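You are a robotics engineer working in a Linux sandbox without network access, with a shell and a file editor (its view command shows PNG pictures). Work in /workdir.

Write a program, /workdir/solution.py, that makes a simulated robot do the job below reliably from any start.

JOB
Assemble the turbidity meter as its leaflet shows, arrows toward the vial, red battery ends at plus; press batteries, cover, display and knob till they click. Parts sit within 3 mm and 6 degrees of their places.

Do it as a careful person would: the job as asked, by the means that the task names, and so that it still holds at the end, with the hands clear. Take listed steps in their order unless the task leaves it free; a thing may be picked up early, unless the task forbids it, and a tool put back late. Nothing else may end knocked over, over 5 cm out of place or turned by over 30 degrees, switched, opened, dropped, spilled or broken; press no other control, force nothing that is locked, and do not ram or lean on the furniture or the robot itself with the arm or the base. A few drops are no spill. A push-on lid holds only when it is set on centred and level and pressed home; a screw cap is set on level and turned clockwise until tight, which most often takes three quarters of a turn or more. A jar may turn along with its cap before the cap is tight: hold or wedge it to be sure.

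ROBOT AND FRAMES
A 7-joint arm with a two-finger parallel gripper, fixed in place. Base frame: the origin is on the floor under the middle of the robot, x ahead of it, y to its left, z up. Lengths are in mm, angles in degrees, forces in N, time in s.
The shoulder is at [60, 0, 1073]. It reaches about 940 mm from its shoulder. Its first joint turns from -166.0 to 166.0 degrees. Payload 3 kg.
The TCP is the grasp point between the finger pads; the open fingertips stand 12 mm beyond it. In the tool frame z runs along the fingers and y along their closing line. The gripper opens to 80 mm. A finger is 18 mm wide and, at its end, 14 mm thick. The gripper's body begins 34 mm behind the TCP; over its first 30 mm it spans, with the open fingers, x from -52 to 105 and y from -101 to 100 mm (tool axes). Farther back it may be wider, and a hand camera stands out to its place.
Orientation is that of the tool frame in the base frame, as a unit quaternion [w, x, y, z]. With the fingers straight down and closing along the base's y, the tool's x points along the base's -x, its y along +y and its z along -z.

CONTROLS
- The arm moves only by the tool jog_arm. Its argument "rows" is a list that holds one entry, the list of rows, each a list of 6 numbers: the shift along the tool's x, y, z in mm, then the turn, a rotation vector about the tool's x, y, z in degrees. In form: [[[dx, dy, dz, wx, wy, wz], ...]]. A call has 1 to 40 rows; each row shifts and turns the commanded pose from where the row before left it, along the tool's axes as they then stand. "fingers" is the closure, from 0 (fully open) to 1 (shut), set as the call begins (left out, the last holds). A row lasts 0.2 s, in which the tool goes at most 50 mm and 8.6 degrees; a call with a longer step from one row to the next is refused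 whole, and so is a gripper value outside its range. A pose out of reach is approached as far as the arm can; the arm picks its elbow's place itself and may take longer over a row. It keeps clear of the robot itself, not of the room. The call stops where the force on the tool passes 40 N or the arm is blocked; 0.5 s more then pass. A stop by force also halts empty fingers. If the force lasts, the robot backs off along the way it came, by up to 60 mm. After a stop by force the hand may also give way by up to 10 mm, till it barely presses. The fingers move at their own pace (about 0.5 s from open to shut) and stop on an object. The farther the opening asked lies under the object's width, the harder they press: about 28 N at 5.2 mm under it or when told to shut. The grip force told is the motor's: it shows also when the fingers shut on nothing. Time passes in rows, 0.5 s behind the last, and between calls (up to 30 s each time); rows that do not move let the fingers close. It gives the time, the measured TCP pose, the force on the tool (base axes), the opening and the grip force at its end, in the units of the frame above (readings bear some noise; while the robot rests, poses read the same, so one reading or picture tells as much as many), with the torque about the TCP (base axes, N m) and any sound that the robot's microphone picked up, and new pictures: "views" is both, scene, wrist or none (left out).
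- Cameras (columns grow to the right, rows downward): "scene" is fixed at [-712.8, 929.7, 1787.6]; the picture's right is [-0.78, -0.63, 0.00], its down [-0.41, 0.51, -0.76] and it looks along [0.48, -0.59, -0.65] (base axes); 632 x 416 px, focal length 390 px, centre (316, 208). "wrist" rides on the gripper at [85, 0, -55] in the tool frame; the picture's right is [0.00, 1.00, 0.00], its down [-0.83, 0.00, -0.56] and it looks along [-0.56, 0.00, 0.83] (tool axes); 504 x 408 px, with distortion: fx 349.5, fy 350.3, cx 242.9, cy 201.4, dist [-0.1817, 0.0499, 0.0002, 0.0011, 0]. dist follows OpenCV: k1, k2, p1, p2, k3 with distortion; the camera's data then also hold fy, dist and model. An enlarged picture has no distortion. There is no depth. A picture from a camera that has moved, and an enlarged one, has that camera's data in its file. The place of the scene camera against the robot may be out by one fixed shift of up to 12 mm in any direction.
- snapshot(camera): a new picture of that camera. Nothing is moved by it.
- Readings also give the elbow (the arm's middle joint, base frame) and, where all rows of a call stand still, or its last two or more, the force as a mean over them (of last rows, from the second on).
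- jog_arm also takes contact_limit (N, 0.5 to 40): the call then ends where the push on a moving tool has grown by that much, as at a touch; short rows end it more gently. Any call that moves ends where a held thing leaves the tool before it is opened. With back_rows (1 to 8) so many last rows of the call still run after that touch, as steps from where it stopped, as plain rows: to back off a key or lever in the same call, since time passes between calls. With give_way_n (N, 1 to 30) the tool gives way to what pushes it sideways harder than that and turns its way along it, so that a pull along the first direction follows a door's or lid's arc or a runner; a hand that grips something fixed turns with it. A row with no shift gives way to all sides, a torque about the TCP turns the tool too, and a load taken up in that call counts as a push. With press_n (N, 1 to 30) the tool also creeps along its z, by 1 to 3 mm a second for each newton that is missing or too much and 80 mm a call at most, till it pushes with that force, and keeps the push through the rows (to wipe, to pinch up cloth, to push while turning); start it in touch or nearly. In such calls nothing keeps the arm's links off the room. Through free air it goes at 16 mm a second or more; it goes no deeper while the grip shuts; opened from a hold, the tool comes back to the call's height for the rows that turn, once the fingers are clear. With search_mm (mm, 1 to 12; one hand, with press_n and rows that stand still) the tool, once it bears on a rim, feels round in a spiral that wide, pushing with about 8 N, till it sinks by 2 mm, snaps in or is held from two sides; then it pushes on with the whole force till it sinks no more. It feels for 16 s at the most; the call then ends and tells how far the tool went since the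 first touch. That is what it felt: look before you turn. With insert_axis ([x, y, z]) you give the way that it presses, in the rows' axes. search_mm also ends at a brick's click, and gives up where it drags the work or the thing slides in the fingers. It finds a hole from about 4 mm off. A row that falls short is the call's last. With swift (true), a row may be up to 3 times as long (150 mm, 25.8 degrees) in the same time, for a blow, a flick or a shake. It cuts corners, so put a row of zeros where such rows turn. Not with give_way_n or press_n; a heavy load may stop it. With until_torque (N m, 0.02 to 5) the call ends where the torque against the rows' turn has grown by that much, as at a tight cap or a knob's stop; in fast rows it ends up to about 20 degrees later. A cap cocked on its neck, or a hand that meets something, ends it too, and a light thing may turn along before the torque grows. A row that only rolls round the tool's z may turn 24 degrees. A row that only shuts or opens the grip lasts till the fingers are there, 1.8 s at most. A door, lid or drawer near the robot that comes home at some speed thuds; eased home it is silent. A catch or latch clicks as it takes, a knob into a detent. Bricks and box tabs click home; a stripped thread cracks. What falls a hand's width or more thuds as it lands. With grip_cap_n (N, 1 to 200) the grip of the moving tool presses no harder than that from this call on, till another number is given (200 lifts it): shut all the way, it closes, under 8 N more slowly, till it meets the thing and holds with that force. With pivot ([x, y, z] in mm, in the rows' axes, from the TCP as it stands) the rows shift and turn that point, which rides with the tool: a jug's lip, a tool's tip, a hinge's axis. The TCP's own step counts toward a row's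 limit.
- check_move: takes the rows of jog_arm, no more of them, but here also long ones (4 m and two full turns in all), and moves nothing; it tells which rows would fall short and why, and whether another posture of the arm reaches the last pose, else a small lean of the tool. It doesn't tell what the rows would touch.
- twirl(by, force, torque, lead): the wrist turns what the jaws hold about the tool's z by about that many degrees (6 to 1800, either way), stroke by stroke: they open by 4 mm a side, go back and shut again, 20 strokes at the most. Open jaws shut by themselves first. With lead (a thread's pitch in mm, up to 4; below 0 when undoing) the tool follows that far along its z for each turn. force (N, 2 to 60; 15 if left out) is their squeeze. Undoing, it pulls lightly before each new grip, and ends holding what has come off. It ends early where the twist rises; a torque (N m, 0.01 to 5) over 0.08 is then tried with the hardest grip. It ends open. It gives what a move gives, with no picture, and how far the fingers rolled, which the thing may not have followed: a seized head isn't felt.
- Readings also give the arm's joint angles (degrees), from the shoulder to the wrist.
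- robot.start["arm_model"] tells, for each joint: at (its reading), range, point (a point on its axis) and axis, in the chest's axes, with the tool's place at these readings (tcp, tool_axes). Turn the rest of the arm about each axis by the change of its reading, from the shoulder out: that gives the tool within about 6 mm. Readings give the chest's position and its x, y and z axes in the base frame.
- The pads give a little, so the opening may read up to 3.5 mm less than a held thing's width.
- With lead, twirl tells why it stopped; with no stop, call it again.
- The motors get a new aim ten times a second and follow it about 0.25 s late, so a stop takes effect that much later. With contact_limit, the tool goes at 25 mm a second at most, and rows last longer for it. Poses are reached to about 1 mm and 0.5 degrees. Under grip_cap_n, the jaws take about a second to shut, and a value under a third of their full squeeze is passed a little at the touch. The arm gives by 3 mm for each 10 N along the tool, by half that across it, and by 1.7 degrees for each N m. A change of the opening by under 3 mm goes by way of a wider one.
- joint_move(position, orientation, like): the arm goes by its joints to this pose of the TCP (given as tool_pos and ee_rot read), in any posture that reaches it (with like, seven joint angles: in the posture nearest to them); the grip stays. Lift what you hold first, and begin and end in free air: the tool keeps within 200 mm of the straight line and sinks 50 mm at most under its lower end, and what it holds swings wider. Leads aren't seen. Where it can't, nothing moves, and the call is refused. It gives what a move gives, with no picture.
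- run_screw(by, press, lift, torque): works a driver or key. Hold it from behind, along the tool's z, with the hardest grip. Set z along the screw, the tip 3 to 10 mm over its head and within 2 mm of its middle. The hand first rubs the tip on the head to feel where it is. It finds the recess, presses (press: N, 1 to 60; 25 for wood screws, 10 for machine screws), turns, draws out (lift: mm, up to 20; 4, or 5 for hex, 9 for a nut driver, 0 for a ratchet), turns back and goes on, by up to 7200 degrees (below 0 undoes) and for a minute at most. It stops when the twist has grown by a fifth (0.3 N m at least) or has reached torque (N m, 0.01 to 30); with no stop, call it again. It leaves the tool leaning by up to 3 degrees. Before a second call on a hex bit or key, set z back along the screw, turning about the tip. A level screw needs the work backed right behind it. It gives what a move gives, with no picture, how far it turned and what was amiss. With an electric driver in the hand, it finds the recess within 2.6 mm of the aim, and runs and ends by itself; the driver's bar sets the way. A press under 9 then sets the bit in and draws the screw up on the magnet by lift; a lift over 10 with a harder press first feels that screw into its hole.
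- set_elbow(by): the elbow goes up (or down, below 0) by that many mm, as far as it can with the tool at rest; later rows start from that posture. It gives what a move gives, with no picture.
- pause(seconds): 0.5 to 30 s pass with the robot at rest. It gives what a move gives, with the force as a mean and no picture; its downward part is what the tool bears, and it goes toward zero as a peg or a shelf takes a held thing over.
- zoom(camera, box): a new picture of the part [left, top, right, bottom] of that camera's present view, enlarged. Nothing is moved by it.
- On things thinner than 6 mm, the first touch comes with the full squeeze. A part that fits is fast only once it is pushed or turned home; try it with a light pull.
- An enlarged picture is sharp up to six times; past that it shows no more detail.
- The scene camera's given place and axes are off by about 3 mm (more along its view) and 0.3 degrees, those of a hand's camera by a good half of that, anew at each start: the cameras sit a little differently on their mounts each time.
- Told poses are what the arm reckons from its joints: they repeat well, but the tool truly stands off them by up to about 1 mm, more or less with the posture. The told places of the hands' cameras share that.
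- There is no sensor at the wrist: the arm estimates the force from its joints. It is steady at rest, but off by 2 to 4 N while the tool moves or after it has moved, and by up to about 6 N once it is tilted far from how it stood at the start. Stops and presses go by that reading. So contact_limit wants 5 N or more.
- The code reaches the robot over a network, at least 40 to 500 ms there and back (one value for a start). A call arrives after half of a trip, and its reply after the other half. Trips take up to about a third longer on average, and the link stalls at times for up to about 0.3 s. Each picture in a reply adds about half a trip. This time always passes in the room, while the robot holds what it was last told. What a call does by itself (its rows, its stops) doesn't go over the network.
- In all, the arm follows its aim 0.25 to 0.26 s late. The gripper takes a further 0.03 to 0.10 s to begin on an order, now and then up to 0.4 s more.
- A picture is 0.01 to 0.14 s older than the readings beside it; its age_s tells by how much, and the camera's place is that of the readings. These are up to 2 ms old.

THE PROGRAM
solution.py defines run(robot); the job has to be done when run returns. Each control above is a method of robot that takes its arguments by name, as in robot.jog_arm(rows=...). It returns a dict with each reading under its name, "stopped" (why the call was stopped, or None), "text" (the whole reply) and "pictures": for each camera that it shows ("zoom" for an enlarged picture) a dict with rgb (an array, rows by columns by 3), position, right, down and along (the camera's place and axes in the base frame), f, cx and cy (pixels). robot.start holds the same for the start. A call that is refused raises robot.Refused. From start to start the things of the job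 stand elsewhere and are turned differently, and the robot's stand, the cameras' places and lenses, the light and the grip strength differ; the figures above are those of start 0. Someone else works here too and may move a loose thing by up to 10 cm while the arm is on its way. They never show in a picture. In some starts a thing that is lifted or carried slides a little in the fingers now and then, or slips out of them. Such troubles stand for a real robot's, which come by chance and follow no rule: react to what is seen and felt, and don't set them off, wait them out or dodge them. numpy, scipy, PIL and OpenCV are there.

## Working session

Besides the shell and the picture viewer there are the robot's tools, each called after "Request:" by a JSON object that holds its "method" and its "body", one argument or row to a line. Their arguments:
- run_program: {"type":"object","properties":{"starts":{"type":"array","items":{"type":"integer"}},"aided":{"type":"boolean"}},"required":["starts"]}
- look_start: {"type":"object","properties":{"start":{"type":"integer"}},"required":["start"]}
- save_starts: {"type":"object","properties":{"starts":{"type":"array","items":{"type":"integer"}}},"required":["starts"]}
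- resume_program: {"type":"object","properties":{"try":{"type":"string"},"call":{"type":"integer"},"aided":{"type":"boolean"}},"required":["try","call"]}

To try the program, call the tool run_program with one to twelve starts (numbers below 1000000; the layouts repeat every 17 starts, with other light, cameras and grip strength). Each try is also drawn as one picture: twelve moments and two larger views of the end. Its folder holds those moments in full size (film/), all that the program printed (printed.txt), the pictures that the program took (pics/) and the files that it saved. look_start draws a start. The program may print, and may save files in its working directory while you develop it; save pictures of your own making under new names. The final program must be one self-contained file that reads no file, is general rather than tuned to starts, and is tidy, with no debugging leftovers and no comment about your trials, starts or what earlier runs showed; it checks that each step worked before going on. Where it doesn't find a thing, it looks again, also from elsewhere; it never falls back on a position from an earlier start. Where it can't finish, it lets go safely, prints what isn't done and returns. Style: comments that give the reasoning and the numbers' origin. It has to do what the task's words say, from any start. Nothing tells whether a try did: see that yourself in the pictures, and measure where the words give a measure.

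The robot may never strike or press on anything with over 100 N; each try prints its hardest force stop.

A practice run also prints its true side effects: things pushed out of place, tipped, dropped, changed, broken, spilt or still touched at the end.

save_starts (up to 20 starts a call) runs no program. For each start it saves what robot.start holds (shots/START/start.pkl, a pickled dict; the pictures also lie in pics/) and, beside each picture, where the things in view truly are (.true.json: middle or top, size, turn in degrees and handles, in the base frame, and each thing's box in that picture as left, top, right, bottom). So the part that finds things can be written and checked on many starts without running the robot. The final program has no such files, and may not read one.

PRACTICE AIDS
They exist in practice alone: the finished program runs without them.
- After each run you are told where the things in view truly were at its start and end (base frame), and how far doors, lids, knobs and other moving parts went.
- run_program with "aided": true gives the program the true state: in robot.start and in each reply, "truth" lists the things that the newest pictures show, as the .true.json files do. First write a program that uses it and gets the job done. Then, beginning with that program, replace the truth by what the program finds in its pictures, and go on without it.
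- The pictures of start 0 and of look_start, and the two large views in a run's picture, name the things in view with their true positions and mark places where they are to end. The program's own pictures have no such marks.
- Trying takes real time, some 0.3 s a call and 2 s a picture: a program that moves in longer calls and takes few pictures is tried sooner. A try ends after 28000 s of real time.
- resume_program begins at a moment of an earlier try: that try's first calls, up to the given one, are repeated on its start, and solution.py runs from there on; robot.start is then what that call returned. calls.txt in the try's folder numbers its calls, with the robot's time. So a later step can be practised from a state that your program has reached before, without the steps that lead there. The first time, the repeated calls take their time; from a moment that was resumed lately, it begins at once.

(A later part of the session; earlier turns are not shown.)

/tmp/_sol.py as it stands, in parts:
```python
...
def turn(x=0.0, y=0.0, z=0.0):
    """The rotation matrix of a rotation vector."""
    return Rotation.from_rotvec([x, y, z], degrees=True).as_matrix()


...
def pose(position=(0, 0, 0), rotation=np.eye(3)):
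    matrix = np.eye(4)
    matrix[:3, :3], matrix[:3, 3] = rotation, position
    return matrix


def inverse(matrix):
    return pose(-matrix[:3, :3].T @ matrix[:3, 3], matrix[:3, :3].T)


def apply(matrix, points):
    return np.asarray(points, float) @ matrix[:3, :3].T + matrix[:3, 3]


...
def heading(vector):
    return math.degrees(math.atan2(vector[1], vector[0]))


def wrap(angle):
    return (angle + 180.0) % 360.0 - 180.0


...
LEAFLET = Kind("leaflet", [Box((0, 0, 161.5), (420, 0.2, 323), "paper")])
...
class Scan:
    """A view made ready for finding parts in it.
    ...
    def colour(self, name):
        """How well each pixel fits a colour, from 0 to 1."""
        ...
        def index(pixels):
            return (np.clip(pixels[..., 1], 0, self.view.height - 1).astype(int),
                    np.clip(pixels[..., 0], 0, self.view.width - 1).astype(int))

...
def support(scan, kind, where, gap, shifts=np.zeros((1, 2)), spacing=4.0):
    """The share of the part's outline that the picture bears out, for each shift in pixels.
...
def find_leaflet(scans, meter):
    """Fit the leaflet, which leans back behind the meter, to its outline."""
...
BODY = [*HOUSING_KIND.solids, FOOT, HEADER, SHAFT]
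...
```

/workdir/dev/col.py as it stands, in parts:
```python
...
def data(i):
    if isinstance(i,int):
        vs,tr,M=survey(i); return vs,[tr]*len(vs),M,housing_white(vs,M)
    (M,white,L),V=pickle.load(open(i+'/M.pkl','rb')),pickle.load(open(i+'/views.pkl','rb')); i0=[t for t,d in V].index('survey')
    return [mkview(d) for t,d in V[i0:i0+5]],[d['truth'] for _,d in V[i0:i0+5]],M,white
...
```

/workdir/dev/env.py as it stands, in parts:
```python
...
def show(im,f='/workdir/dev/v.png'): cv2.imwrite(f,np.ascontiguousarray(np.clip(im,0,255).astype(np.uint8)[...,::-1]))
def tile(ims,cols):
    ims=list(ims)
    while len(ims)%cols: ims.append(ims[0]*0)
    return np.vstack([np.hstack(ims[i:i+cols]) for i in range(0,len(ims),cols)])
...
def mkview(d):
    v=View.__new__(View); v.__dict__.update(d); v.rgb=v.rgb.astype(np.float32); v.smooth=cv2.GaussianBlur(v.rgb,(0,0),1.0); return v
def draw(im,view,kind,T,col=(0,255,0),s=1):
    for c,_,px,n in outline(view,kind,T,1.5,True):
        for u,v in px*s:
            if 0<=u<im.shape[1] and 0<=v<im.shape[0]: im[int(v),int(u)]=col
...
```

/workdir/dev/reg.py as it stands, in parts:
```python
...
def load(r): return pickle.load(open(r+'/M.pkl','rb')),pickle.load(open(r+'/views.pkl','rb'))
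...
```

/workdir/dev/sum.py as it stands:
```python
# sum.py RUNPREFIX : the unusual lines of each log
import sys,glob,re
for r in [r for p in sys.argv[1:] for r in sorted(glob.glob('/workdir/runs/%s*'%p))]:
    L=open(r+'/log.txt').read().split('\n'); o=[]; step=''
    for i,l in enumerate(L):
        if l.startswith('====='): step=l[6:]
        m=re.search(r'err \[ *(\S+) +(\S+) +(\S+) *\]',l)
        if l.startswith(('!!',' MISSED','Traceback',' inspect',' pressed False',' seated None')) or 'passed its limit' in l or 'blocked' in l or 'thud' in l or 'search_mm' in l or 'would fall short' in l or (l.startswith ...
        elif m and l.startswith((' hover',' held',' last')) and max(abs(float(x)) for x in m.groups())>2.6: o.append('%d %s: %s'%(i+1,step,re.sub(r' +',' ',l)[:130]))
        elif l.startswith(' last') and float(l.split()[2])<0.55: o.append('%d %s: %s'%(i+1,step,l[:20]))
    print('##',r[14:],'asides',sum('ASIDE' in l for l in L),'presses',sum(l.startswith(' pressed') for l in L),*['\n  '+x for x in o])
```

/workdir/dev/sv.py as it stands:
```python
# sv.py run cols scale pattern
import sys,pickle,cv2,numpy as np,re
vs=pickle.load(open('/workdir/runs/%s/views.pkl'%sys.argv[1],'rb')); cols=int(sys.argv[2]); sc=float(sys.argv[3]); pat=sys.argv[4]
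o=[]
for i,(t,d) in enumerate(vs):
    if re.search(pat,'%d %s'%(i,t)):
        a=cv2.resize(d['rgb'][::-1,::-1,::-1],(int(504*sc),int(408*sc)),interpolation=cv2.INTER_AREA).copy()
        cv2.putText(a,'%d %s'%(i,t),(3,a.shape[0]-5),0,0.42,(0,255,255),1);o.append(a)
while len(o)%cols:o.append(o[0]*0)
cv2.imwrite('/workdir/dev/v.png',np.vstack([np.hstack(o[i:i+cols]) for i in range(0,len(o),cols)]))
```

Request:
{"method": "run_program", "body": {
  "starts": [102,104,106,107,110,111,112,113,114,115,116,117],
  "aided": true
}}

```text
start 102: the program ran to its end; ended at 540 s after 326 calls; force stops 0; side effects: none; picture: runs/019_start102/film.png
truly, at the start (base frame, mm): lamp block middle [658.0, 381.0, 758.0], turned -95.0 degrees; sensor block middle [367.0, 663.0, 758.0], turned -179.0 degrees; sensor block middle [422.0, 552.0, 758.0], turned -129.0 degrees; lens block middle [311.0, 573.0, 758.0], turned 133.0 degrees; sealed sample vial middle [720.0, 396.0, 769.0], turned -54.0 degrees; light hood middle [710.0, 195.0, 762.0], turned 179.0 degrees; green battery middle [733.0, 330.0, 747.0], turned 97.0 degrees; green battery middle [752.0, 277.0, 747.0], turned 35.0 degrees; battery cover middle [608.0, 324.0, 747.0], turned 28.0 degrees; display module middle [427.0, 725.0, 747.0], turned -156.0 degrees; zero knob middle [530.0, 391.0, 748.0], turned -82.0 degrees; battery rest middle [685.0, 282.0, 743.0], turned -45.0 degrees
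truly, at the end (base frame, mm): lamp block middle [499.0, 569.0, 766.0], turned -45.0 degrees; sensor block middle [562.0, 506.0, 766.0], turned 135.0 degrees; sensor block middle [562.0, 558.0, 766.0], turned -135.0 degrees; lens block middle [516.0, 552.0, 766.0], turned 135.0 degrees; light hood middle [535.0, 534.0, 788.0], turned 179.0 degrees; battery cover middle [619.0, 469.0, 773.0], turned -45.0 degrees; display module middle [535.0, 592.0, 773.0], turned -45.0 degrees; zero knob middle [597.0, 529.0, 774.0], turned -86.0 degrees; leaflet middle [704.0, 604.0, 873.0], turned -46.0 degrees; battery rest middle [685.0, 282.0, 743.0], turned -45.0 degrees
display: the display is not in the fingers; looking again.
The meter is assembled.

start 104: the program ran to its end; ended at 625 s after 346 calls; force stops 0; side effects: none; picture: runs/019_start104/film.png
truly, at the start (base frame, mm): lamp block middle [460.0, 451.0, 758.0], turned 43.0 degrees; sensor block middle [226.0, 763.0, 758.0], turned -24.0 degrees; sensor block middle [324.0, 468.0, 758.0], turned -171.0 degrees; lens block middle [279.0, 651.0, 758.0], turned 59.0 degrees; sealed sample vial middle [496.0, 416.0, 769.0], turned -97.0 degrees; light hood middle [612.0, 378.0, 762.0], turned -116.0 degrees; green battery middle [556.0, 265.0, 747.0], turned 51.0 degrees; green battery middle [421.0, 333.0, 747.0], turned 61.0 degrees; battery cover middle [386.0, 401.0, 747.0], turned -41.0 degrees; display module middle [250.0, 708.0, 747.0], turned 134.0 degrees; battery rest middle [502.0, 310.0, 743.0], turned -41.0 degrees; leaflet middle [526.0, 667.0, 873.0], turned -44.0 degrees
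truly, at the end (base frame, mm): lamp block middle [322.0, 604.0, 766.0], turned -45.0 degrees; sensor block middle [385.0, 542.0, 766.0], turned 135.0 degrees; sensor block middle [385.0, 594.0, 766.0], turned -134.0 degrees; lens block middle [339.0, 587.0, 766.0], turned 135.0 degrees; light hood middle [358.0, 568.0, 788.0], turned -121.0 degrees; battery cover middle [442.0, 504.0, 773.0], turned -45.0 degrees; display module middle [358.0, 627.0, 773.0], turned -45.0 degrees; zero knob middle [420.0, 564.0, 774.0], turned 51.0 degrees; leaflet middle [526.0, 667.0, 873.0], turned -44.0 degrees
rear battery: the battery is not in the fingers; looking again.
The meter is assembled.

start 106: the program ran to its end; ended at 592 s after 321 calls; force stops 0; side effects: none; picture: runs/019_start106/film.png
truly, at the start (base frame, mm): lamp block middle [307.0, 546.0, 758.0], turned -80.0 degrees; sensor block middle [320.0, 600.0, 758.0], turned -142.0 degrees; sensor block middle [217.0, 724.0, 758.0], turned 145.0 degrees; lens block middle [283.0, 789.0, 758.0], turned 141.0 degrees; sealed sample vial middle [533.0, 416.0, 769.0], turned -137.0 degrees; light hood middle [419.0, 455.0, 762.0], turned -81.0 degrees; green battery middle [710.0, 327.0, 747.0], turned 48.0 degrees; green battery middle [450.0, 370.0, 747.0], turned -69.0 degrees; battery cover middle [635.0, 404.0, 747.0], turned -13.0 degrees; display module middle [293.0, 648.0, 747.0], turned 41.0 degrees; zero knob middle [348.0, 679.0, 748.0], turned 27.0 degrees
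truly, at the end (base frame, mm): lamp block middle [392.0, 605.0, 766.0], turned -44.0 degrees; sensor block middle [456.0, 594.0, 766.0], turned -135.0 degrees; sensor block middle [455.0, 541.0, 766.0], turned 135.0 degrees; lens block middle [410.0, 587.0, 766.0], turned 135.0 degrees; light hood middle [430.0, 569.0, 788.0], turned -70.0 degrees; battery cover middle [513.0, 504.0, 773.0], turned 135.0 degrees; display module middle [429.0, 627.0, 773.0], turned -45.0 degrees; zero knob middle [491.0, 564.0, 774.0], turned 29.0 degrees; leaflet middle [590.0, 675.0, 873.0], turned -45.0 degrees; battery rest middle [579.0, 317.0, 743.0], turned -45.0 degrees
hood: the hood is not in the fingers; looking again.
The meter is assembled.

start 107: the program ran to its end; ended at 466 s after 289 calls; force stops 0; side effects: none; picture: runs/019_start107/film.png
truly, at the start (base frame, mm): lamp block middle [293.0, 720.0, 758.0], turned -138.0 degrees; sensor block middle [337.0, 629.0, 758.0], turned 120.0 degrees; sensor block middle [390.0, 473.0, 758.0], turned 114.0 degrees; lens block middle [297.0, 516.0, 758.0], turned 108.0 degrees; sealed sample vial middle [590.0, 458.0, 769.0], turned -31.0 degrees; light hood middle [667.0, 312.0, 762.0], turned 5.0 degrees; green battery middle [653.0, 403.0, 747.0], turned 67.0 degrees; green battery middle [602.0, 251.0, 747.0], turned 153.0 degrees; battery cover middle [505.0, 394.0, 747.0], turned -173.0 degrees; display module middle [312.0, 796.0, 747.0], turned 61.0 degrees; zero knob middle [211.0, 590.0, 748.0], turned -40.0 degrees; battery rest middle [579.0, 318.0, 743.0], turned -45.0 degrees
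truly, at the end (base frame, mm): lamp block middle [392.0, 604.0, 766.0], turned -45.0 degrees; sensor block middle [455.0, 542.0, 766.0], turned 135.0 degrees; sensor block middle [455.0, 594.0, 766.0], turned -136.0 degrees; lens block middle [410.0, 587.0, 766.0], turned 135.0 degrees; light hood middle [430.0, 569.0, 788.0], turned 5.0 degrees; battery cover middle [513.0, 504.0, 773.0], turned 135.0 degrees; display module middle [429.0, 627.0, 773.0], turned -45.0 degrees; zero knob middle [491.0, 564.0, 774.0], turned -34.0 degrees; leaflet middle [586.0, 672.0, 873.0], turned -45.0 degrees; battery rest middle [579.0, 318.0, 743.0], turned -45.0 degrees
The meter is assembled.

start 110: the program ran to its end; ended at 577 s after 326 calls; force stops 0; side effects: none; picture: runs/019_start110/film.png
truly, at the start (base frame, mm): lamp block middle [439.0, 432.0, 758.0], turned 154.0 degrees; sensor block middle [241.0, 647.0, 758.0], turned 145.0 degrees; sensor block middle [312.0, 568.0, 758.0], turned 140.0 degrees; lens block middle [252.0, 563.0, 758.0], turned -22.0 degrees; sealed sample vial middle [619.0, 453.0, 769.0], turned -20.0 degrees; light hood middle [760.0, 368.0, 762.0], turned -14.0 degrees; green battery middle [694.0, 339.0, 747.0], turned 98.0 degrees; green battery middle [547.0, 306.0, 747.0], turned -60.0 degrees; battery cover middle [494.0, 380.0, 747.0], turned 22.0 degrees; display module middle [336.0, 485.0, 747.0], turned 91.0 degrees; zero knob middle [388.0, 583.0, 748.0], turned -149.0 degrees; battery rest middle [614.0, 282.0, 743.0], turned -45.0 degrees
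truly, at the end (base frame, mm): lamp block middle [428.0, 569.0, 766.0], turned -45.0 degrees; sensor block middle [491.0, 507.0, 766.0], turned 135.0 degrees; sensor block middle [491.0, 558.0, 766.0], turned -135.0 degrees; lens block middle [445.0, 552.0, 766.0], turned -45.0 degrees; light hood middle [465.0, 532.0, 788.0], turned -30.0 degrees; battery cover middle [548.0, 469.0, 773.0], turned -45.0 degrees; display module middle [465.0, 592.0, 773.0], turned -45.0 degrees; zero knob middle [526.0, 529.0, 774.0], turned 159.0 degrees; leaflet middle [622.0, 645.0, 873.0], turned -45.0 degrees; battery rest middle [614.0, 282.0, 743.0], turned -45.0 degrees
hood: the hood is not in the fingers; looking again.
The meter is assembled.

start 111: the program ran to its end; ended at 429 s after 272 calls; force stops 0; side effects: none; picture: runs/019_start111/film.png
truly, at the start (base frame, mm): lamp block middle [307.0, 483.0, 758.0], turned 156.0 degrees; sensor block middle [329.0, 621.0, 758.0], turned 10.0 degrees; sensor block middle [291.0, 584.0, 758.0], turned -112.0 degrees; lens block middle [262.0, 459.0, 758.0], turned -15.0 degrees; sealed sample vial middle [586.0, 315.0, 769.0], turned -35.0 degrees; light hood middle [685.0, 186.0, 762.0], turned 149.0 degrees; green battery middle [537.0, 119.0, 747.0], turned 22.0 degrees; green battery middle [565.0, 264.0, 747.0], turned 142.0 degrees; battery cover middle [723.0, 269.0, 747.0], turned 71.0 degrees; display module middle [465.0, 238.0, 747.0], turned -89.0 degrees; battery rest middle [579.0, 176.0, 743.0], turned -45.0 degrees
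truly, at the end (base frame, mm): lamp block middle [393.0, 463.0, 766.0], turned -45.0 degrees; sensor block middle [456.0, 400.0, 766.0], turned 135.0 degrees; sensor block middle [456.0, 452.0, 766.0], turned -135.0 degrees; lens block middle [411.0, 445.0, 766.0], turned -45.0 degrees; light hood middle [429.0, 427.0, 788.0], turned 152.0 degrees; battery cover middle [513.0, 363.0, 773.0], turned 135.0 degrees; display module middle [429.0, 486.0, 773.0], turned -45.0 degrees; zero knob middle [491.0, 423.0, 774.0], turned 123.0 degrees; leaflet middle [590.0, 534.0, 873.0], turned -45.0 degrees; battery rest middle [579.0, 176.0, 743.0], turned -45.0 degrees
knob: the knob is not where it was; looking again.
The meter is assembled.

start 112: the program ran to its end; ended at 419 s after 275 calls; force stops 0; side effects: none; picture: runs/019_start112/film.png
truly, at the start (base frame, mm): lamp block middle [338.0, 538.0, 758.0], turned 66.0 degrees; sensor block middle [358.0, 371.0, 758.0], turned -132.0 degrees; sensor block middle [437.0, 494.0, 758.0], turned -56.0 degrees; lens block middle [373.0, 688.0, 758.0], turned 165.0 degrees; sealed sample vial middle [697.0, 292.0, 769.0], turned -51.0 degrees; light hood middle [444.0, 309.0, 762.0], turned -168.0 degrees; green battery middle [666.0, 93.0, 747.0], turned -1.0 degrees; green battery middle [749.0, 274.0, 747.0], turned 42.0 degrees; battery cover middle [572.0, 228.0, 747.0], turned -157.0 degrees; display module middle [355.0, 484.0, 747.0], turned 21.0 degrees; zero knob middle [275.0, 506.0, 748.0], turned -53.0 degrees; battery rest middle [650.0, 176.0, 743.0], turned -45.0 degrees
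truly, at the end (base frame, mm): lamp block middle [463.0, 463.0, 766.0], turned -44.0 degrees; sensor block middle [526.0, 453.0, 766.0], turned -135.0 degrees; sensor block middle [526.0, 400.0, 766.0], turned 135.0 degrees; lens block middle [481.0, 445.0, 766.0], turned 135.0 degrees; light hood middle [500.0, 427.0, 788.0], turned -168.0 degrees; battery cover middle [583.0, 363.0, 773.0], turned 135.0 degrees; display module middle [500.0, 486.0, 773.0], turned -45.0 degrees; zero knob middle [561.0, 423.0, 774.0], turned -52.0 degrees; leaflet middle [661.0, 534.0, 873.0], turned -45.0 degrees; battery rest middle [650.0, 176.0, 743.0], turned -45.0 degrees
The meter is assembled.

start 113: the program ran to its end; ended at 1056 s after 494 calls; force stops 0; side effects: none; picture: runs/019_start113/film.png
truly, at the start (base frame, mm): lamp block middle [372.0, 656.0, 758.0], turned -126.0 degrees; sensor block middle [439.0, 405.0, 758.0], turned -41.0 degrees; sensor block middle [373.0, 580.0, 758.0], turned 140.0 degrees; lens block middle [358.0, 772.0, 758.0], turned -60.0 degrees; sealed sample vial middle [608.0, 409.0, 769.0], turned 91.0 degrees; light hood middle [365.0, 436.0, 762.0], turned -44.0 degrees; green battery middle [557.0, 237.0, 747.0], turned 168.0 degrees; green battery middle [697.0, 274.0, 747.0], turned 33.0 degrees; battery cover middle [540.0, 364.0, 747.0], turned 117.0 degrees; display module middle [325.0, 624.0, 747.0], turned 9.0 degrees
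truly, at the end (base frame, mm): lamp block middle [372.0, 656.0, 758.0], turned -126.0 degrees; sensor block middle [439.0, 405.0, 758.0], turned -41.0 degrees; sensor block middle [305.0, 512.0, 758.0], turned 137.0 degrees; lens block middle [358.0, 772.0, 758.0], turned -60.0 degrees; sealed sample vial middle [608.0, 409.0, 769.0], turned 91.0 degrees; light hood middle [365.0, 436.0, 762.0], turned -44.0 degrees; battery cover middle [548.0, 469.0, 773.0], turned 135.0 degrees; display module middle [465.0, 592.0, 773.0], turned -45.0 degrees; zero knob middle [526.0, 529.0, 774.0], turned 37.0 degrees; battery rest middle [614.0, 283.0, 743.0], turned -56.0 degrees; leaflet middle [611.0, 626.0, 873.0], turned -47.0 degrees
lens: the lens block was not found; looking again.
lens: the lens block was not found; looking again.
lens: the lens block was not found; looking again.
lens: the lens block was not found; looking again.
lens: the lens block was not found; looking again.
lens: the lens block was not found; looking again.
lens: the lens block was not found; looking again.
lens: the lens block was not found; looking again.
Not done: lens, lamp, side sensor, through sensor, vial, hood, because the lens block was not found.

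start 114: the program ran to its end; ended at 414 s after 260 calls; force stops 0; side effects: none; picture: runs/019_start114/film.png
truly, at the start (base frame, mm): lamp block middle [426.0, 385.0, 758.0], turned 167.0 degrees; sensor block middle [331.0, 472.0, 758.0], turned -128.0 degrees; sensor block middle [310.0, 416.0, 758.0], turned -62.0 degrees; lens block middle [265.0, 471.0, 758.0], turned 87.0 degrees; sealed sample vial middle [595.0, 399.0, 769.0], turned -22.0 degrees; light hood middle [490.0, 239.0, 762.0], turned -113.0 degrees; green battery middle [592.0, 249.0, 753.0], turned 72.0 degrees; green battery middle [643.0, 210.0, 747.0], turned -111.0 degrees; battery cover middle [530.0, 330.0, 747.0], turned -64.0 degrees; display module middle [315.0, 742.0, 747.0], turned 134.0 degrees; battery rest middle [579.0, 247.0, 743.0], turned -45.0 degrees
truly, at the end (base frame, mm): lamp block middle [393.0, 534.0, 766.0], turned -45.0 degrees; sensor block middle [455.0, 470.0, 766.0], turned 135.0 degrees; sensor block middle [456.0, 524.0, 766.0], turned -135.0 degrees; lens block middle [410.0, 516.0, 766.0], turned 135.0 degrees; light hood middle [429.0, 497.0, 788.0], turned -114.0 degrees; battery cover middle [513.0, 433.0, 773.0], turned -45.0 degrees; display module middle [429.0, 556.0, 773.0], turned -45.0 degrees; zero knob middle [491.0, 494.0, 774.0], turned -147.0 degrees; leaflet middle [613.0, 579.0, 873.0], turned -44.0 degrees; battery rest middle [578.0, 247.0, 743.0], turned -46.0 degrees
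The meter is assembled.

start 115: the program ran to its end; ended at 457 s after 269 calls; force stops 0; side effects: none; picture: runs/019_start115/film.png
truly, at the start (base frame, mm): lamp block middle [836.0, 209.0, 758.0], turned -16.0 degrees; sensor block middle [737.0, 124.0, 758.0], turned -61.0 degrees; sensor block middle [654.0, 234.0, 758.0], turned 61.0 degrees; lens block middle [654.0, 50.0, 758.0], turned -167.0 degrees; sealed sample vial middle [798.0, -202.0, 769.0], turned 147.0 degrees; light hood middle [789.0, -295.0, 762.0], turned -34.0 degrees; green battery middle [689.0, -349.0, 747.0], turned -174.0 degrees; green battery middle [719.0, -220.0, 747.0], turned -107.0 degrees; battery cover middle [651.0, -67.0, 747.0], turned -169.0 degrees; display module middle [762.0, 182.0, 747.0], turned -55.0 degrees; zero knob middle [663.0, 174.0, 748.0], turned 17.0 degrees
truly, at the end (base frame, mm): lamp block middle [755.0, 50.0, 766.0], turned -90.0 degrees; sensor block middle [755.0, -39.0, 766.0], turned 90.0 degrees; sensor block middle [792.0, -2.0, 766.0], turned 180.0 degrees; lens block middle [755.0, 25.0, 766.0], turned -90.0 degrees; light hood middle [756.0, -3.0, 788.0], turned -37.0 degrees; battery cover middle [769.0, -106.0, 773.0], turned -90.0 degrees; display module middle [797.0, 40.0, 773.0], turned -90.0 degrees; zero knob middle [796.0, -48.0, 774.0], turned 21.0 degrees; leaflet middle [940.0, -59.0, 873.0], turned -91.0 degrees; battery rest middle [684.0, -285.0, 743.0], turned -90.0 degrees
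The meter is assembled.

start 116: the program ran to its end; ended at 553 s after 310 calls; force stops 0; side effects: none; picture: runs/019_start116/film.png
truly, at the start (base frame, mm): lamp block middle [382.0, 446.0, 758.0], turned -100.0 degrees; sensor block middle [258.0, 601.0, 758.0], turned 19.0 degrees; sensor block middle [295.0, 743.0, 758.0], turned 127.0 degrees; lens block middle [330.0, 807.0, 758.0], turned 157.0 degrees; sealed sample vial middle [610.0, 461.0, 769.0], turned -55.0 degrees; light hood middle [560.0, 409.0, 762.0], turned 79.0 degrees; green battery middle [646.0, 394.0, 747.0], turned -157.0 degrees; green battery middle [672.0, 318.0, 747.0], turned 9.0 degrees; battery cover middle [469.0, 353.0, 747.0], turned 52.0 degrees; display module middle [216.0, 650.0, 747.0], turned -152.0 degrees; battery rest middle [579.0, 318.0, 743.0], turned -45.0 degrees; leaflet middle [577.0, 687.0, 873.0], turned -44.0 degrees
truly, at the end (base frame, mm): lamp block middle [393.0, 604.0, 766.0], turned -45.0 degrees; sensor block middle [456.0, 594.0, 766.0], turned -135.0 degrees; sensor block middle [456.0, 542.0, 766.0], turned 134.0 degrees; lens block middle [410.0, 587.0, 766.0], turned 135.0 degrees; light hood middle [430.0, 569.0, 788.0], turned 84.0 degrees; battery cover middle [513.0, 504.0, 773.0], turned 135.0 degrees; display module middle [429.0, 627.0, 773.0], turned -45.0 degrees; zero knob middle [491.0, 564.0, 774.0], turned 57.0 degrees; leaflet middle [577.0, 687.0, 873.0], turned -44.0 degrees
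rear battery: the battery is not where it was; looking again.
The meter is assembled.

start 117: the program ran to its end; ended at 378 s after 248 calls; force stops 0; side effects: none; picture: runs/019_start117/film.png
truly, at the start (base frame, mm): lamp block middle [290.0, 461.0, 758.0], turned -35.0 degrees; sensor block middle [359.0, 597.0, 758.0], turned 75.0 degrees; sensor block middle [162.0, 630.0, 758.0], turned -77.0 degrees; lens block middle [262.0, 572.0, 758.0], turned -161.0 degrees; sealed sample vial middle [582.0, 320.0, 769.0], turned 13.0 degrees; light hood middle [475.0, 267.0, 762.0], turned 6.0 degrees; green battery middle [722.0, 307.0, 747.0], turned 129.0 degrees; green battery middle [603.0, 379.0, 747.0], turned -70.0 degrees; battery cover middle [378.0, 423.0, 747.0], turned -64.0 degrees; display module middle [271.0, 684.0, 747.0], turned 86.0 degrees; zero knob middle [303.0, 632.0, 748.0], turned -97.0 degrees
truly, at the end (base frame, mm): lamp block middle [392.0, 534.0, 766.0], turned -46.0 degrees; sensor block middle [456.0, 470.0, 766.0], turned 135.0 degrees; sensor block middle [455.0, 523.0, 766.0], turned -135.0 degrees; lens block middle [409.0, 516.0, 766.0], turned 135.0 degrees; light hood middle [429.0, 497.0, 788.0], turned 6.0 degrees; battery cover middle [513.0, 433.0, 773.0], turned -45.0 degrees; display module middle [429.0, 556.0, 773.0], turned -45.0 degrees; zero knob middle [491.0, 494.0, 774.0], turned -94.0 degrees; leaflet middle [605.0, 594.0, 873.0], turned -45.0 degrees; battery rest middle [579.0, 247.0, 743.0], turned -45.0 degrees
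The meter is assembled.
```

```bash
cd /workdir; python dev/sum.py 019 | cut -c1-200 | grep -v -E "lens: (!! SETBACK| MISSED)" | sed -e 's/opped in row 3: it sank and bears again, or is held from two sides; the commanded pose is now the measured one/SANK/' ; grep -E "^(calib|survey| MISSED)" runs/019_start113/log.txt | head -4 | cut -c1-400; cd dev; python sv.py 019_start113 5 0.6 '^(\d|1\d|2[0-2]) survey'
```

```text
## 019_start102 asides 2 presses 3 
  136 display: !! SETBACK in assemble the display is not in the fingers 
  148 display:  inspect display #47 [-38, -85, -19] z axis [-0. 0. 1.] err [0.4 0.26 0.3 ] yaw -0 tilt 0
## 019_start104 asides 2 presses 3 
  32 rear battery: !! SETBACK in assemble the battery is not in the fingers 
  44 rear battery:  inspect battery #25 [169, -134, -19] z axis [-0. -0. 1.] err [ 0.39 -0.92 0.68] yaw -1 tilt 45 
  49 rear battery:  inspect battery #29 [318, -88, -19] z axis [0. 0. 1.] err [ 0.34 -1.25 0.68] yaw 0 tilt 9 
  64 rear battery:  held #33 [ 0.63 -0.03 2.37] [0. 0.74 0.1 ] err [0.03 0.97 3.58] yaw 0 tilt 31 
  169 display:  held #55 [-0.31 -0.37 4.4 ] [-0.07 0.08 0.05] err [ 0.63 -0.06 5.15] yaw 0 tilt 1 
  280 side sensor:  held #83 [0.12 0.03 4.71] [-0.08 -0.77 0.05] err [0.55 0.62 5.36] yaw -0 tilt 1 
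  284 side sensor:  276 r3 {'press_n': 9, 'search_mm': 3.5} 508.6 [385.1, 594.2 ... SANK
## 019_start106 asides 2 presses 2 
  96 cover:  held #29 [-2.99 0.05 3.53] [-0.04 0.99 0. ] err [0.17 0.31 3.86] yaw 180 tilt 1 
  135 display:  held #39 [-0.41 -0.31 3.22] [ 0. 0.41 -0.08] err [-0.22 -0.21 2.83] yaw 0 tilt 0 
  140 display:  134 r3 {'press_n': 20, 'search_mm': 3.5} 273.5 [429.1, 627. ... SANK 
  248 side sensor:  220 r3 {'press_n': 9, 'search_mm': 3.5} 416.5 [456.0, 593.8 ... SANK 
  313 hood: !! SETBACK in assemble the hood is not in the fingers 
  325 hood:  inspect hood #93 [35, -102, -4] z axis [-0. -0. 1.] err [ 0.32 0.57 -0.51] yaw 0 tilt 0
## 019_start107 asides 2 presses 2 
  55 front battery:  last #21 0.45 err [ 
  182 knob:  166 r3 {'press_n': 20, 'search_mm': 3.5} 282.6 [490.3, 564. ... SANK 
  256 side sensor:  228 r3 {'press_n': 9, 'search_mm': 3.5} 379.6 [456.1, 593.0 ... ] [4.8, 6.6, 6.3] 21.0 [35, 53, 25, 85, -24, 45, -158] the tool went since the first touch: [-0.1, -1.7, -0.9]
## 019_start110 asides 2 presses 3 
  136 knob:  133 r3 {'press_n': 20, 'search_mm': 3.5} 252.4 [526.0, 528. ... SANK 
  274 hood: !! SETBACK in assemble the hood is not in the fingers 
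  286 hood:  inspect hood #87 [142, -38, -9] z axis [0.89 0.45 0. ] err [-0.27 -0.21 -1. ] yaw 0 tilt 90
## 019_start111 asides 0 presses 3 
  124 knob: !! SETBACK in measure_loose the knob is not where it was
## 019_start112 asides 1 presses 3 
  226 side sensor:  204 r3 {'press_n': 9, 'search_mm': 3.5} 322.3 [526.0, 453.8 ... SANK
## 019_start113 asides 1 presses 2 
  29 :  MISSED [('lens block', [-281.0, 80.0, -8.0], 0)] 
  102 cover:  held #39 [-0.09 -0.01 4.37] [ 0.1 -0.07 -0.13] err [-0.38 0.18 4.44] yaw -0 tilt 0 
  143 display:  held #49 [-0.54 -0.45 3. ] [-0.01 -0.04 0.01] err [-0.8 0.51 2.9 ] yaw 0 tilt 0 
  147 display:  159 r3 {'press_n': 20, 'search_mm': 3.5} 316.8 [464.1, 592. ... SANK 
## 019_start114 asides 0 presses 3
## 019_start115 asides 1 presses 3 
  139 knob:  135 r3 {'press_n': 20, 'search_mm': 3.5} 235.6 [796.6, -47. ... SANK 
  157 lens:  held #47 [0.19 0.05 3.55] [-0.05 0.09 -0.01] err [ 1.02 -0.43 4.46] yaw -180 tilt 0
## 019_start116 asides 2 presses 3 
  23 rear battery: !! SETBACK in measure_loose the battery is not where it was 
  132 display:  held #41 [ 4.5 -0.89 -2.56] [ -0.09 -12.54 0.03] err [ 0.01 -0.85 2.63] yaw -0 tilt 1
## 019_start117 asides 0 presses 3
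calibrated True [500.36 516.84 766.31] [-1.1  -0.91 -0.45] [1.67 0.15 5.39] [218.91 209.45 182.62]
survey 11 [('knob', -292, -139, -18), ('sens', -135, -45, -8), ('sens', 35, -122, -8), ('hood', -39, -153, -4), ('cove', 136, -80, -19), ('disp', -201, -48, -19), ('batt', 245, -85, -23), ('vial', 152, 0, 3), ('batt', 238, -157, -19), ('lamp', -189, 8, -8), ('batt', 311, -33, -19)] leaflet [-101.87   74.62  -22.99]
 MISSED [('lens block', [-281.0, 80.0, -8.0], 0)]
survey 6 [('sens', -135, -141, -8), ('sens', 35, -122, -8), ('hood', -39, -152, -4), ('batt', 245, -85, -23), ('vial', 152, 0, 3), ('lamp', -189, 8, -8)] leaflet [-101.87   74.62  -22.99]
```

View /workdir/dev/v.png

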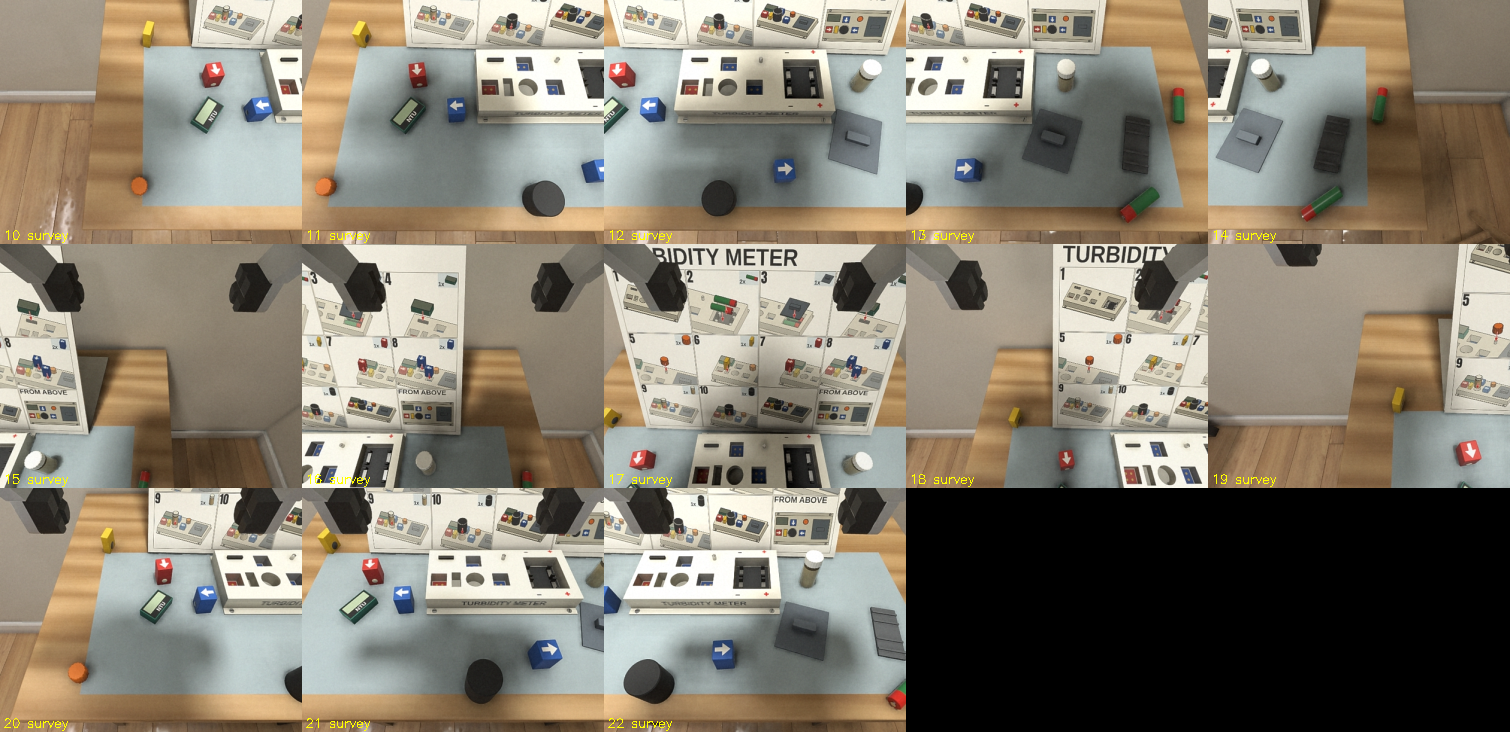

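```bash
cd /workdir/dev; export OMP_NUM_THREADS=1; cat > lf.py <<'E'
from env import *
from multiprocessing import Pool
cv2.setNumThreads(1)
def one(r):
    (M,white,L),V=pickle.load(open(r+'/M.pkl','rb')),pickle.load(open(r+'/views.pkl','rb')); i0=[t for t,d in V].index('survey')
    tl=[t for _,d in V for t in d['truth'] if t['name']=='leaflet']
    if not tl: return r,None
    tl=tl[0]; H=[apply(M,BODY[0].vertices)]
    a=[Scan(mkview(d),white,H) for t,d in V[i0-7:i0]]; b=[Scan(mkview(d),white,H) for t,d in V[i0:i0+5]]
    o=[]; ims=[]
    for sc in (None,b,a+b):
        l=L if sc is None else find_leaflet(sc,M)
        o.append((apply(inverse(M),apply(l,[0,0,161.5]))-apply(inverse(M),tl['centre']))[:2].round())
    if len(sys.argv)==2 and 'start' in sys.argv[1]:
        for s in a+b:
            im=s.view.rgb.copy(); im[...,2]=s.colour('paper')*255; draw(im,s.view,LEAFLET,l,(255,0,0)); ims.append(cv2.resize(im,None,fx=.7,fy=.7,interpolation=cv2.INTER_AREA)[::-1,::-1])
        show(tile(ims,4))
    return r[14:],*o,'true',(apply(inverse(M),tl['centre'])[:2]-[0,92.6]).round(),'yaw %.1f'%wrap(heading(l[:3,0])-tl['yaw'])
with Pool(2) as P:
    for x in P.imap(one,[r for p in sys.argv[1:] for r in sorted(glob.glob('/workdir/runs/%s*'%p))]): print(*x)
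E
python lf.py 018 019 015; python lf.py 019_start113
```

```text
018_start16 [ 3. -2.] [ 0. -1.] [ 0. -1.] true [ 0. 83.] yaw -0.0
018_start3 [ 3. -2.] [-1. -2.] [-1. -4.] true [16. 80.] yaw 0.4
018_start6 [ 3. -2.] [-0. -2.] [ 0. -2.] true [-72.  67.] yaw -0.7
018_start7 [ 3. -1.] [-1. -1.] [-0. -1.] true [-39.  79.] yaw -0.1
019_start102 [13.  8.] [3. 8.] [3. 8.] true [32. 63.] yaw -0.1
019_start104 [-1. -2.] [ 1. -2.] [ 1. -2.] true [10. 81.] yaw -0.2
019_start106 [-3. -2.] [ 0. -1.] [ 0. -2.] true [ 1. 83.] yaw -0.0
019_start107 [-4. -1.] [-0. -1.] [ 0. -1.] true [ 1. 78.] yaw 0.3
019_start110 [-4. -2.] [ 0. -2.] [-1. -2.] true [-5. 85.] yaw 0.3
019_start111 [ 4. -3.] [ 2. -2.] [ 1. -3.] true [-0. 84.] yaw -0.1
019_start112 [-3. -1.] [-0. -1.] [-1. -1.] true [ 1. 83.] yaw 0.0
019_start113 [-100.   12.] [-0. -2.] [-9. 11.] true [ 1. 63.] yaw 1.1
019_start114 [ 8. -2.] [ 1. -2.] [ 1. -2.] true [34. 81.] yaw 0.2
019_start115 [-1. -1.] [ 1. -1.] [ 1. -2.] true [19. 78.] yaw 0.5
019_start116 [ 3. -2.] [ 0. -2.] [ 0. -2.] true [-17.  82.] yaw 0.3
019_start117 [-0. -2.] [ 1. -2.] [ 1. -2.] true [17. 86.] yaw 0.3
015_start1 [-4. -2.] [ 1. -3.] [ 1. -3.] true [ 0. 82.] yaw 0.1
015_start16 [-4. -2.] [-0. -2.] [-0. -1.] true [ 0. 83.] yaw 0.0
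015_start3 [ 5. -2.] [-2. -2.] [-0. -3.] true [16. 80.] yaw 0.4
015_start7 [ 5. -1.] [ 1. -2.] [ 1. -1.] true [-39.  79.] yaw -0.2
019_start113 [-100.   12.] [-0. -2.] [-9. 11.] true [ 1. 63.] yaw 1.1
```

View /workdir/dev/v.png

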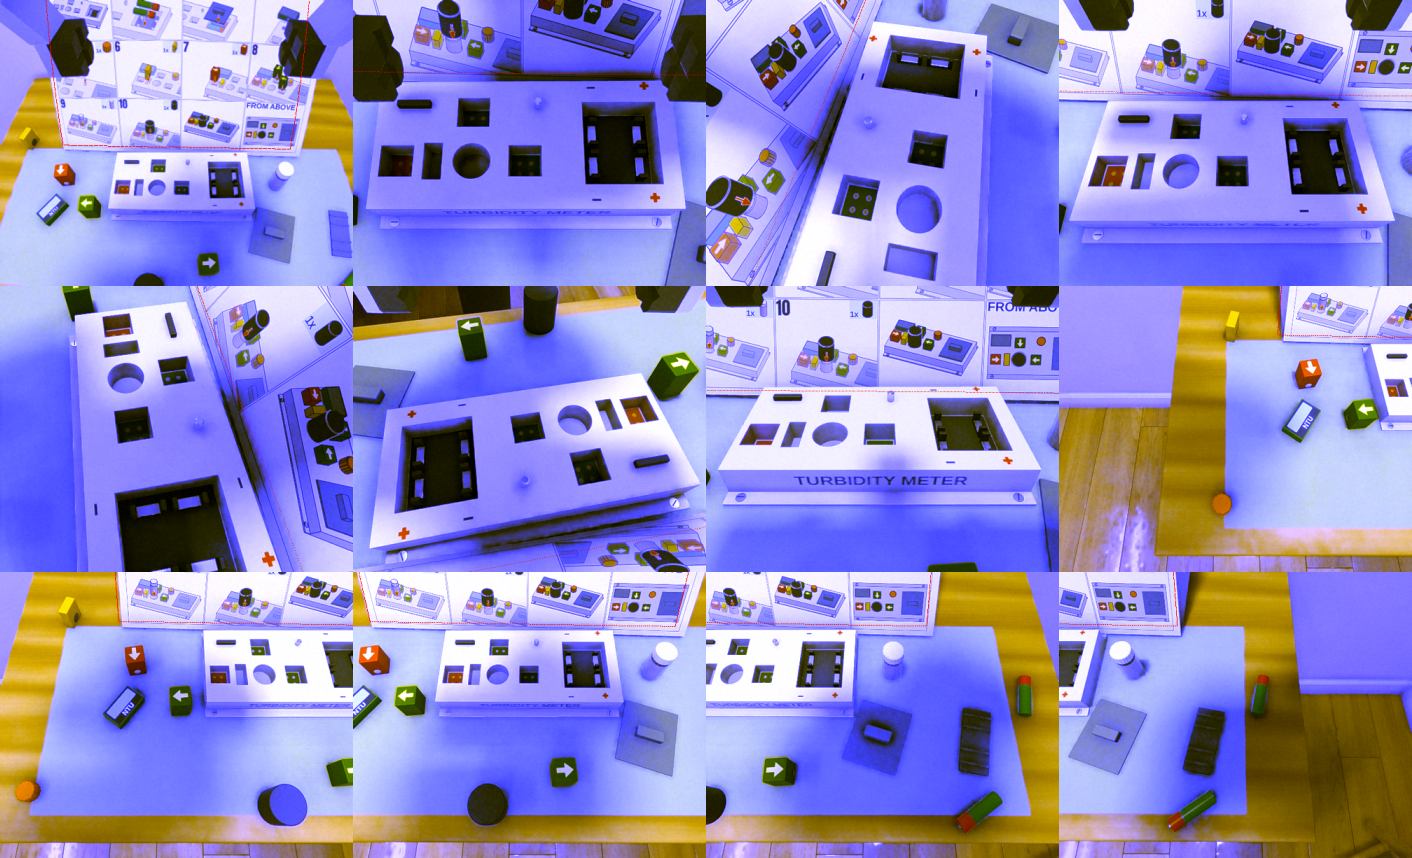

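```bash
cd /workdir/dev; export OMP_NUM_THREADS=1; python - <<'E'
from env import *
r='/workdir/runs/019_start102'
(M,white,L),V=pickle.load(open(r+'/M.pkl','rb')),pickle.load(open(r+'/views.pkl','rb')); i0=[t for t,d in V].index('survey')
H=[apply(M,BODY[0].vertices)]
b=[Scan(mkview(d),white,H) for t,d in V[i0:i0+5]]
l=find_leaflet(b,M); ims=[]
for s in (b[1],b[3]):
    im=cv2.resize(s.view.rgb,None,fx=3,fy=3); draw(im,s.view,LEAFLET,l,(255,0,0),3); ims.append(im[::-1,::-1][:420])
show(tile(ims,1))
for y in range(52,80,2): print(y,'%.2f %.2f'%tuple(np.mean([support(s,LEAFLET,M@pose((32,y,-23),turn(x=-35)),g,spacing=12)[0] for s in b]) for g in (5,2.5)),end=' | ')
E
```

```text
52 0.09 0.07 | 54 0.10 0.08 | 56 0.13 0.10 | 58 0.13 0.13 | 60 0.15 0.14 | 62 0.17 0.12 | 64 0.17 0.11 | 66 0.15 0.10 | 68 0.12 0.09 | 70 0.15 0.11 | 72 0.18 0.12 | 74 0.16 0.11 | 76 0.17 0.08 | 78 0.16 0.06 | 
```

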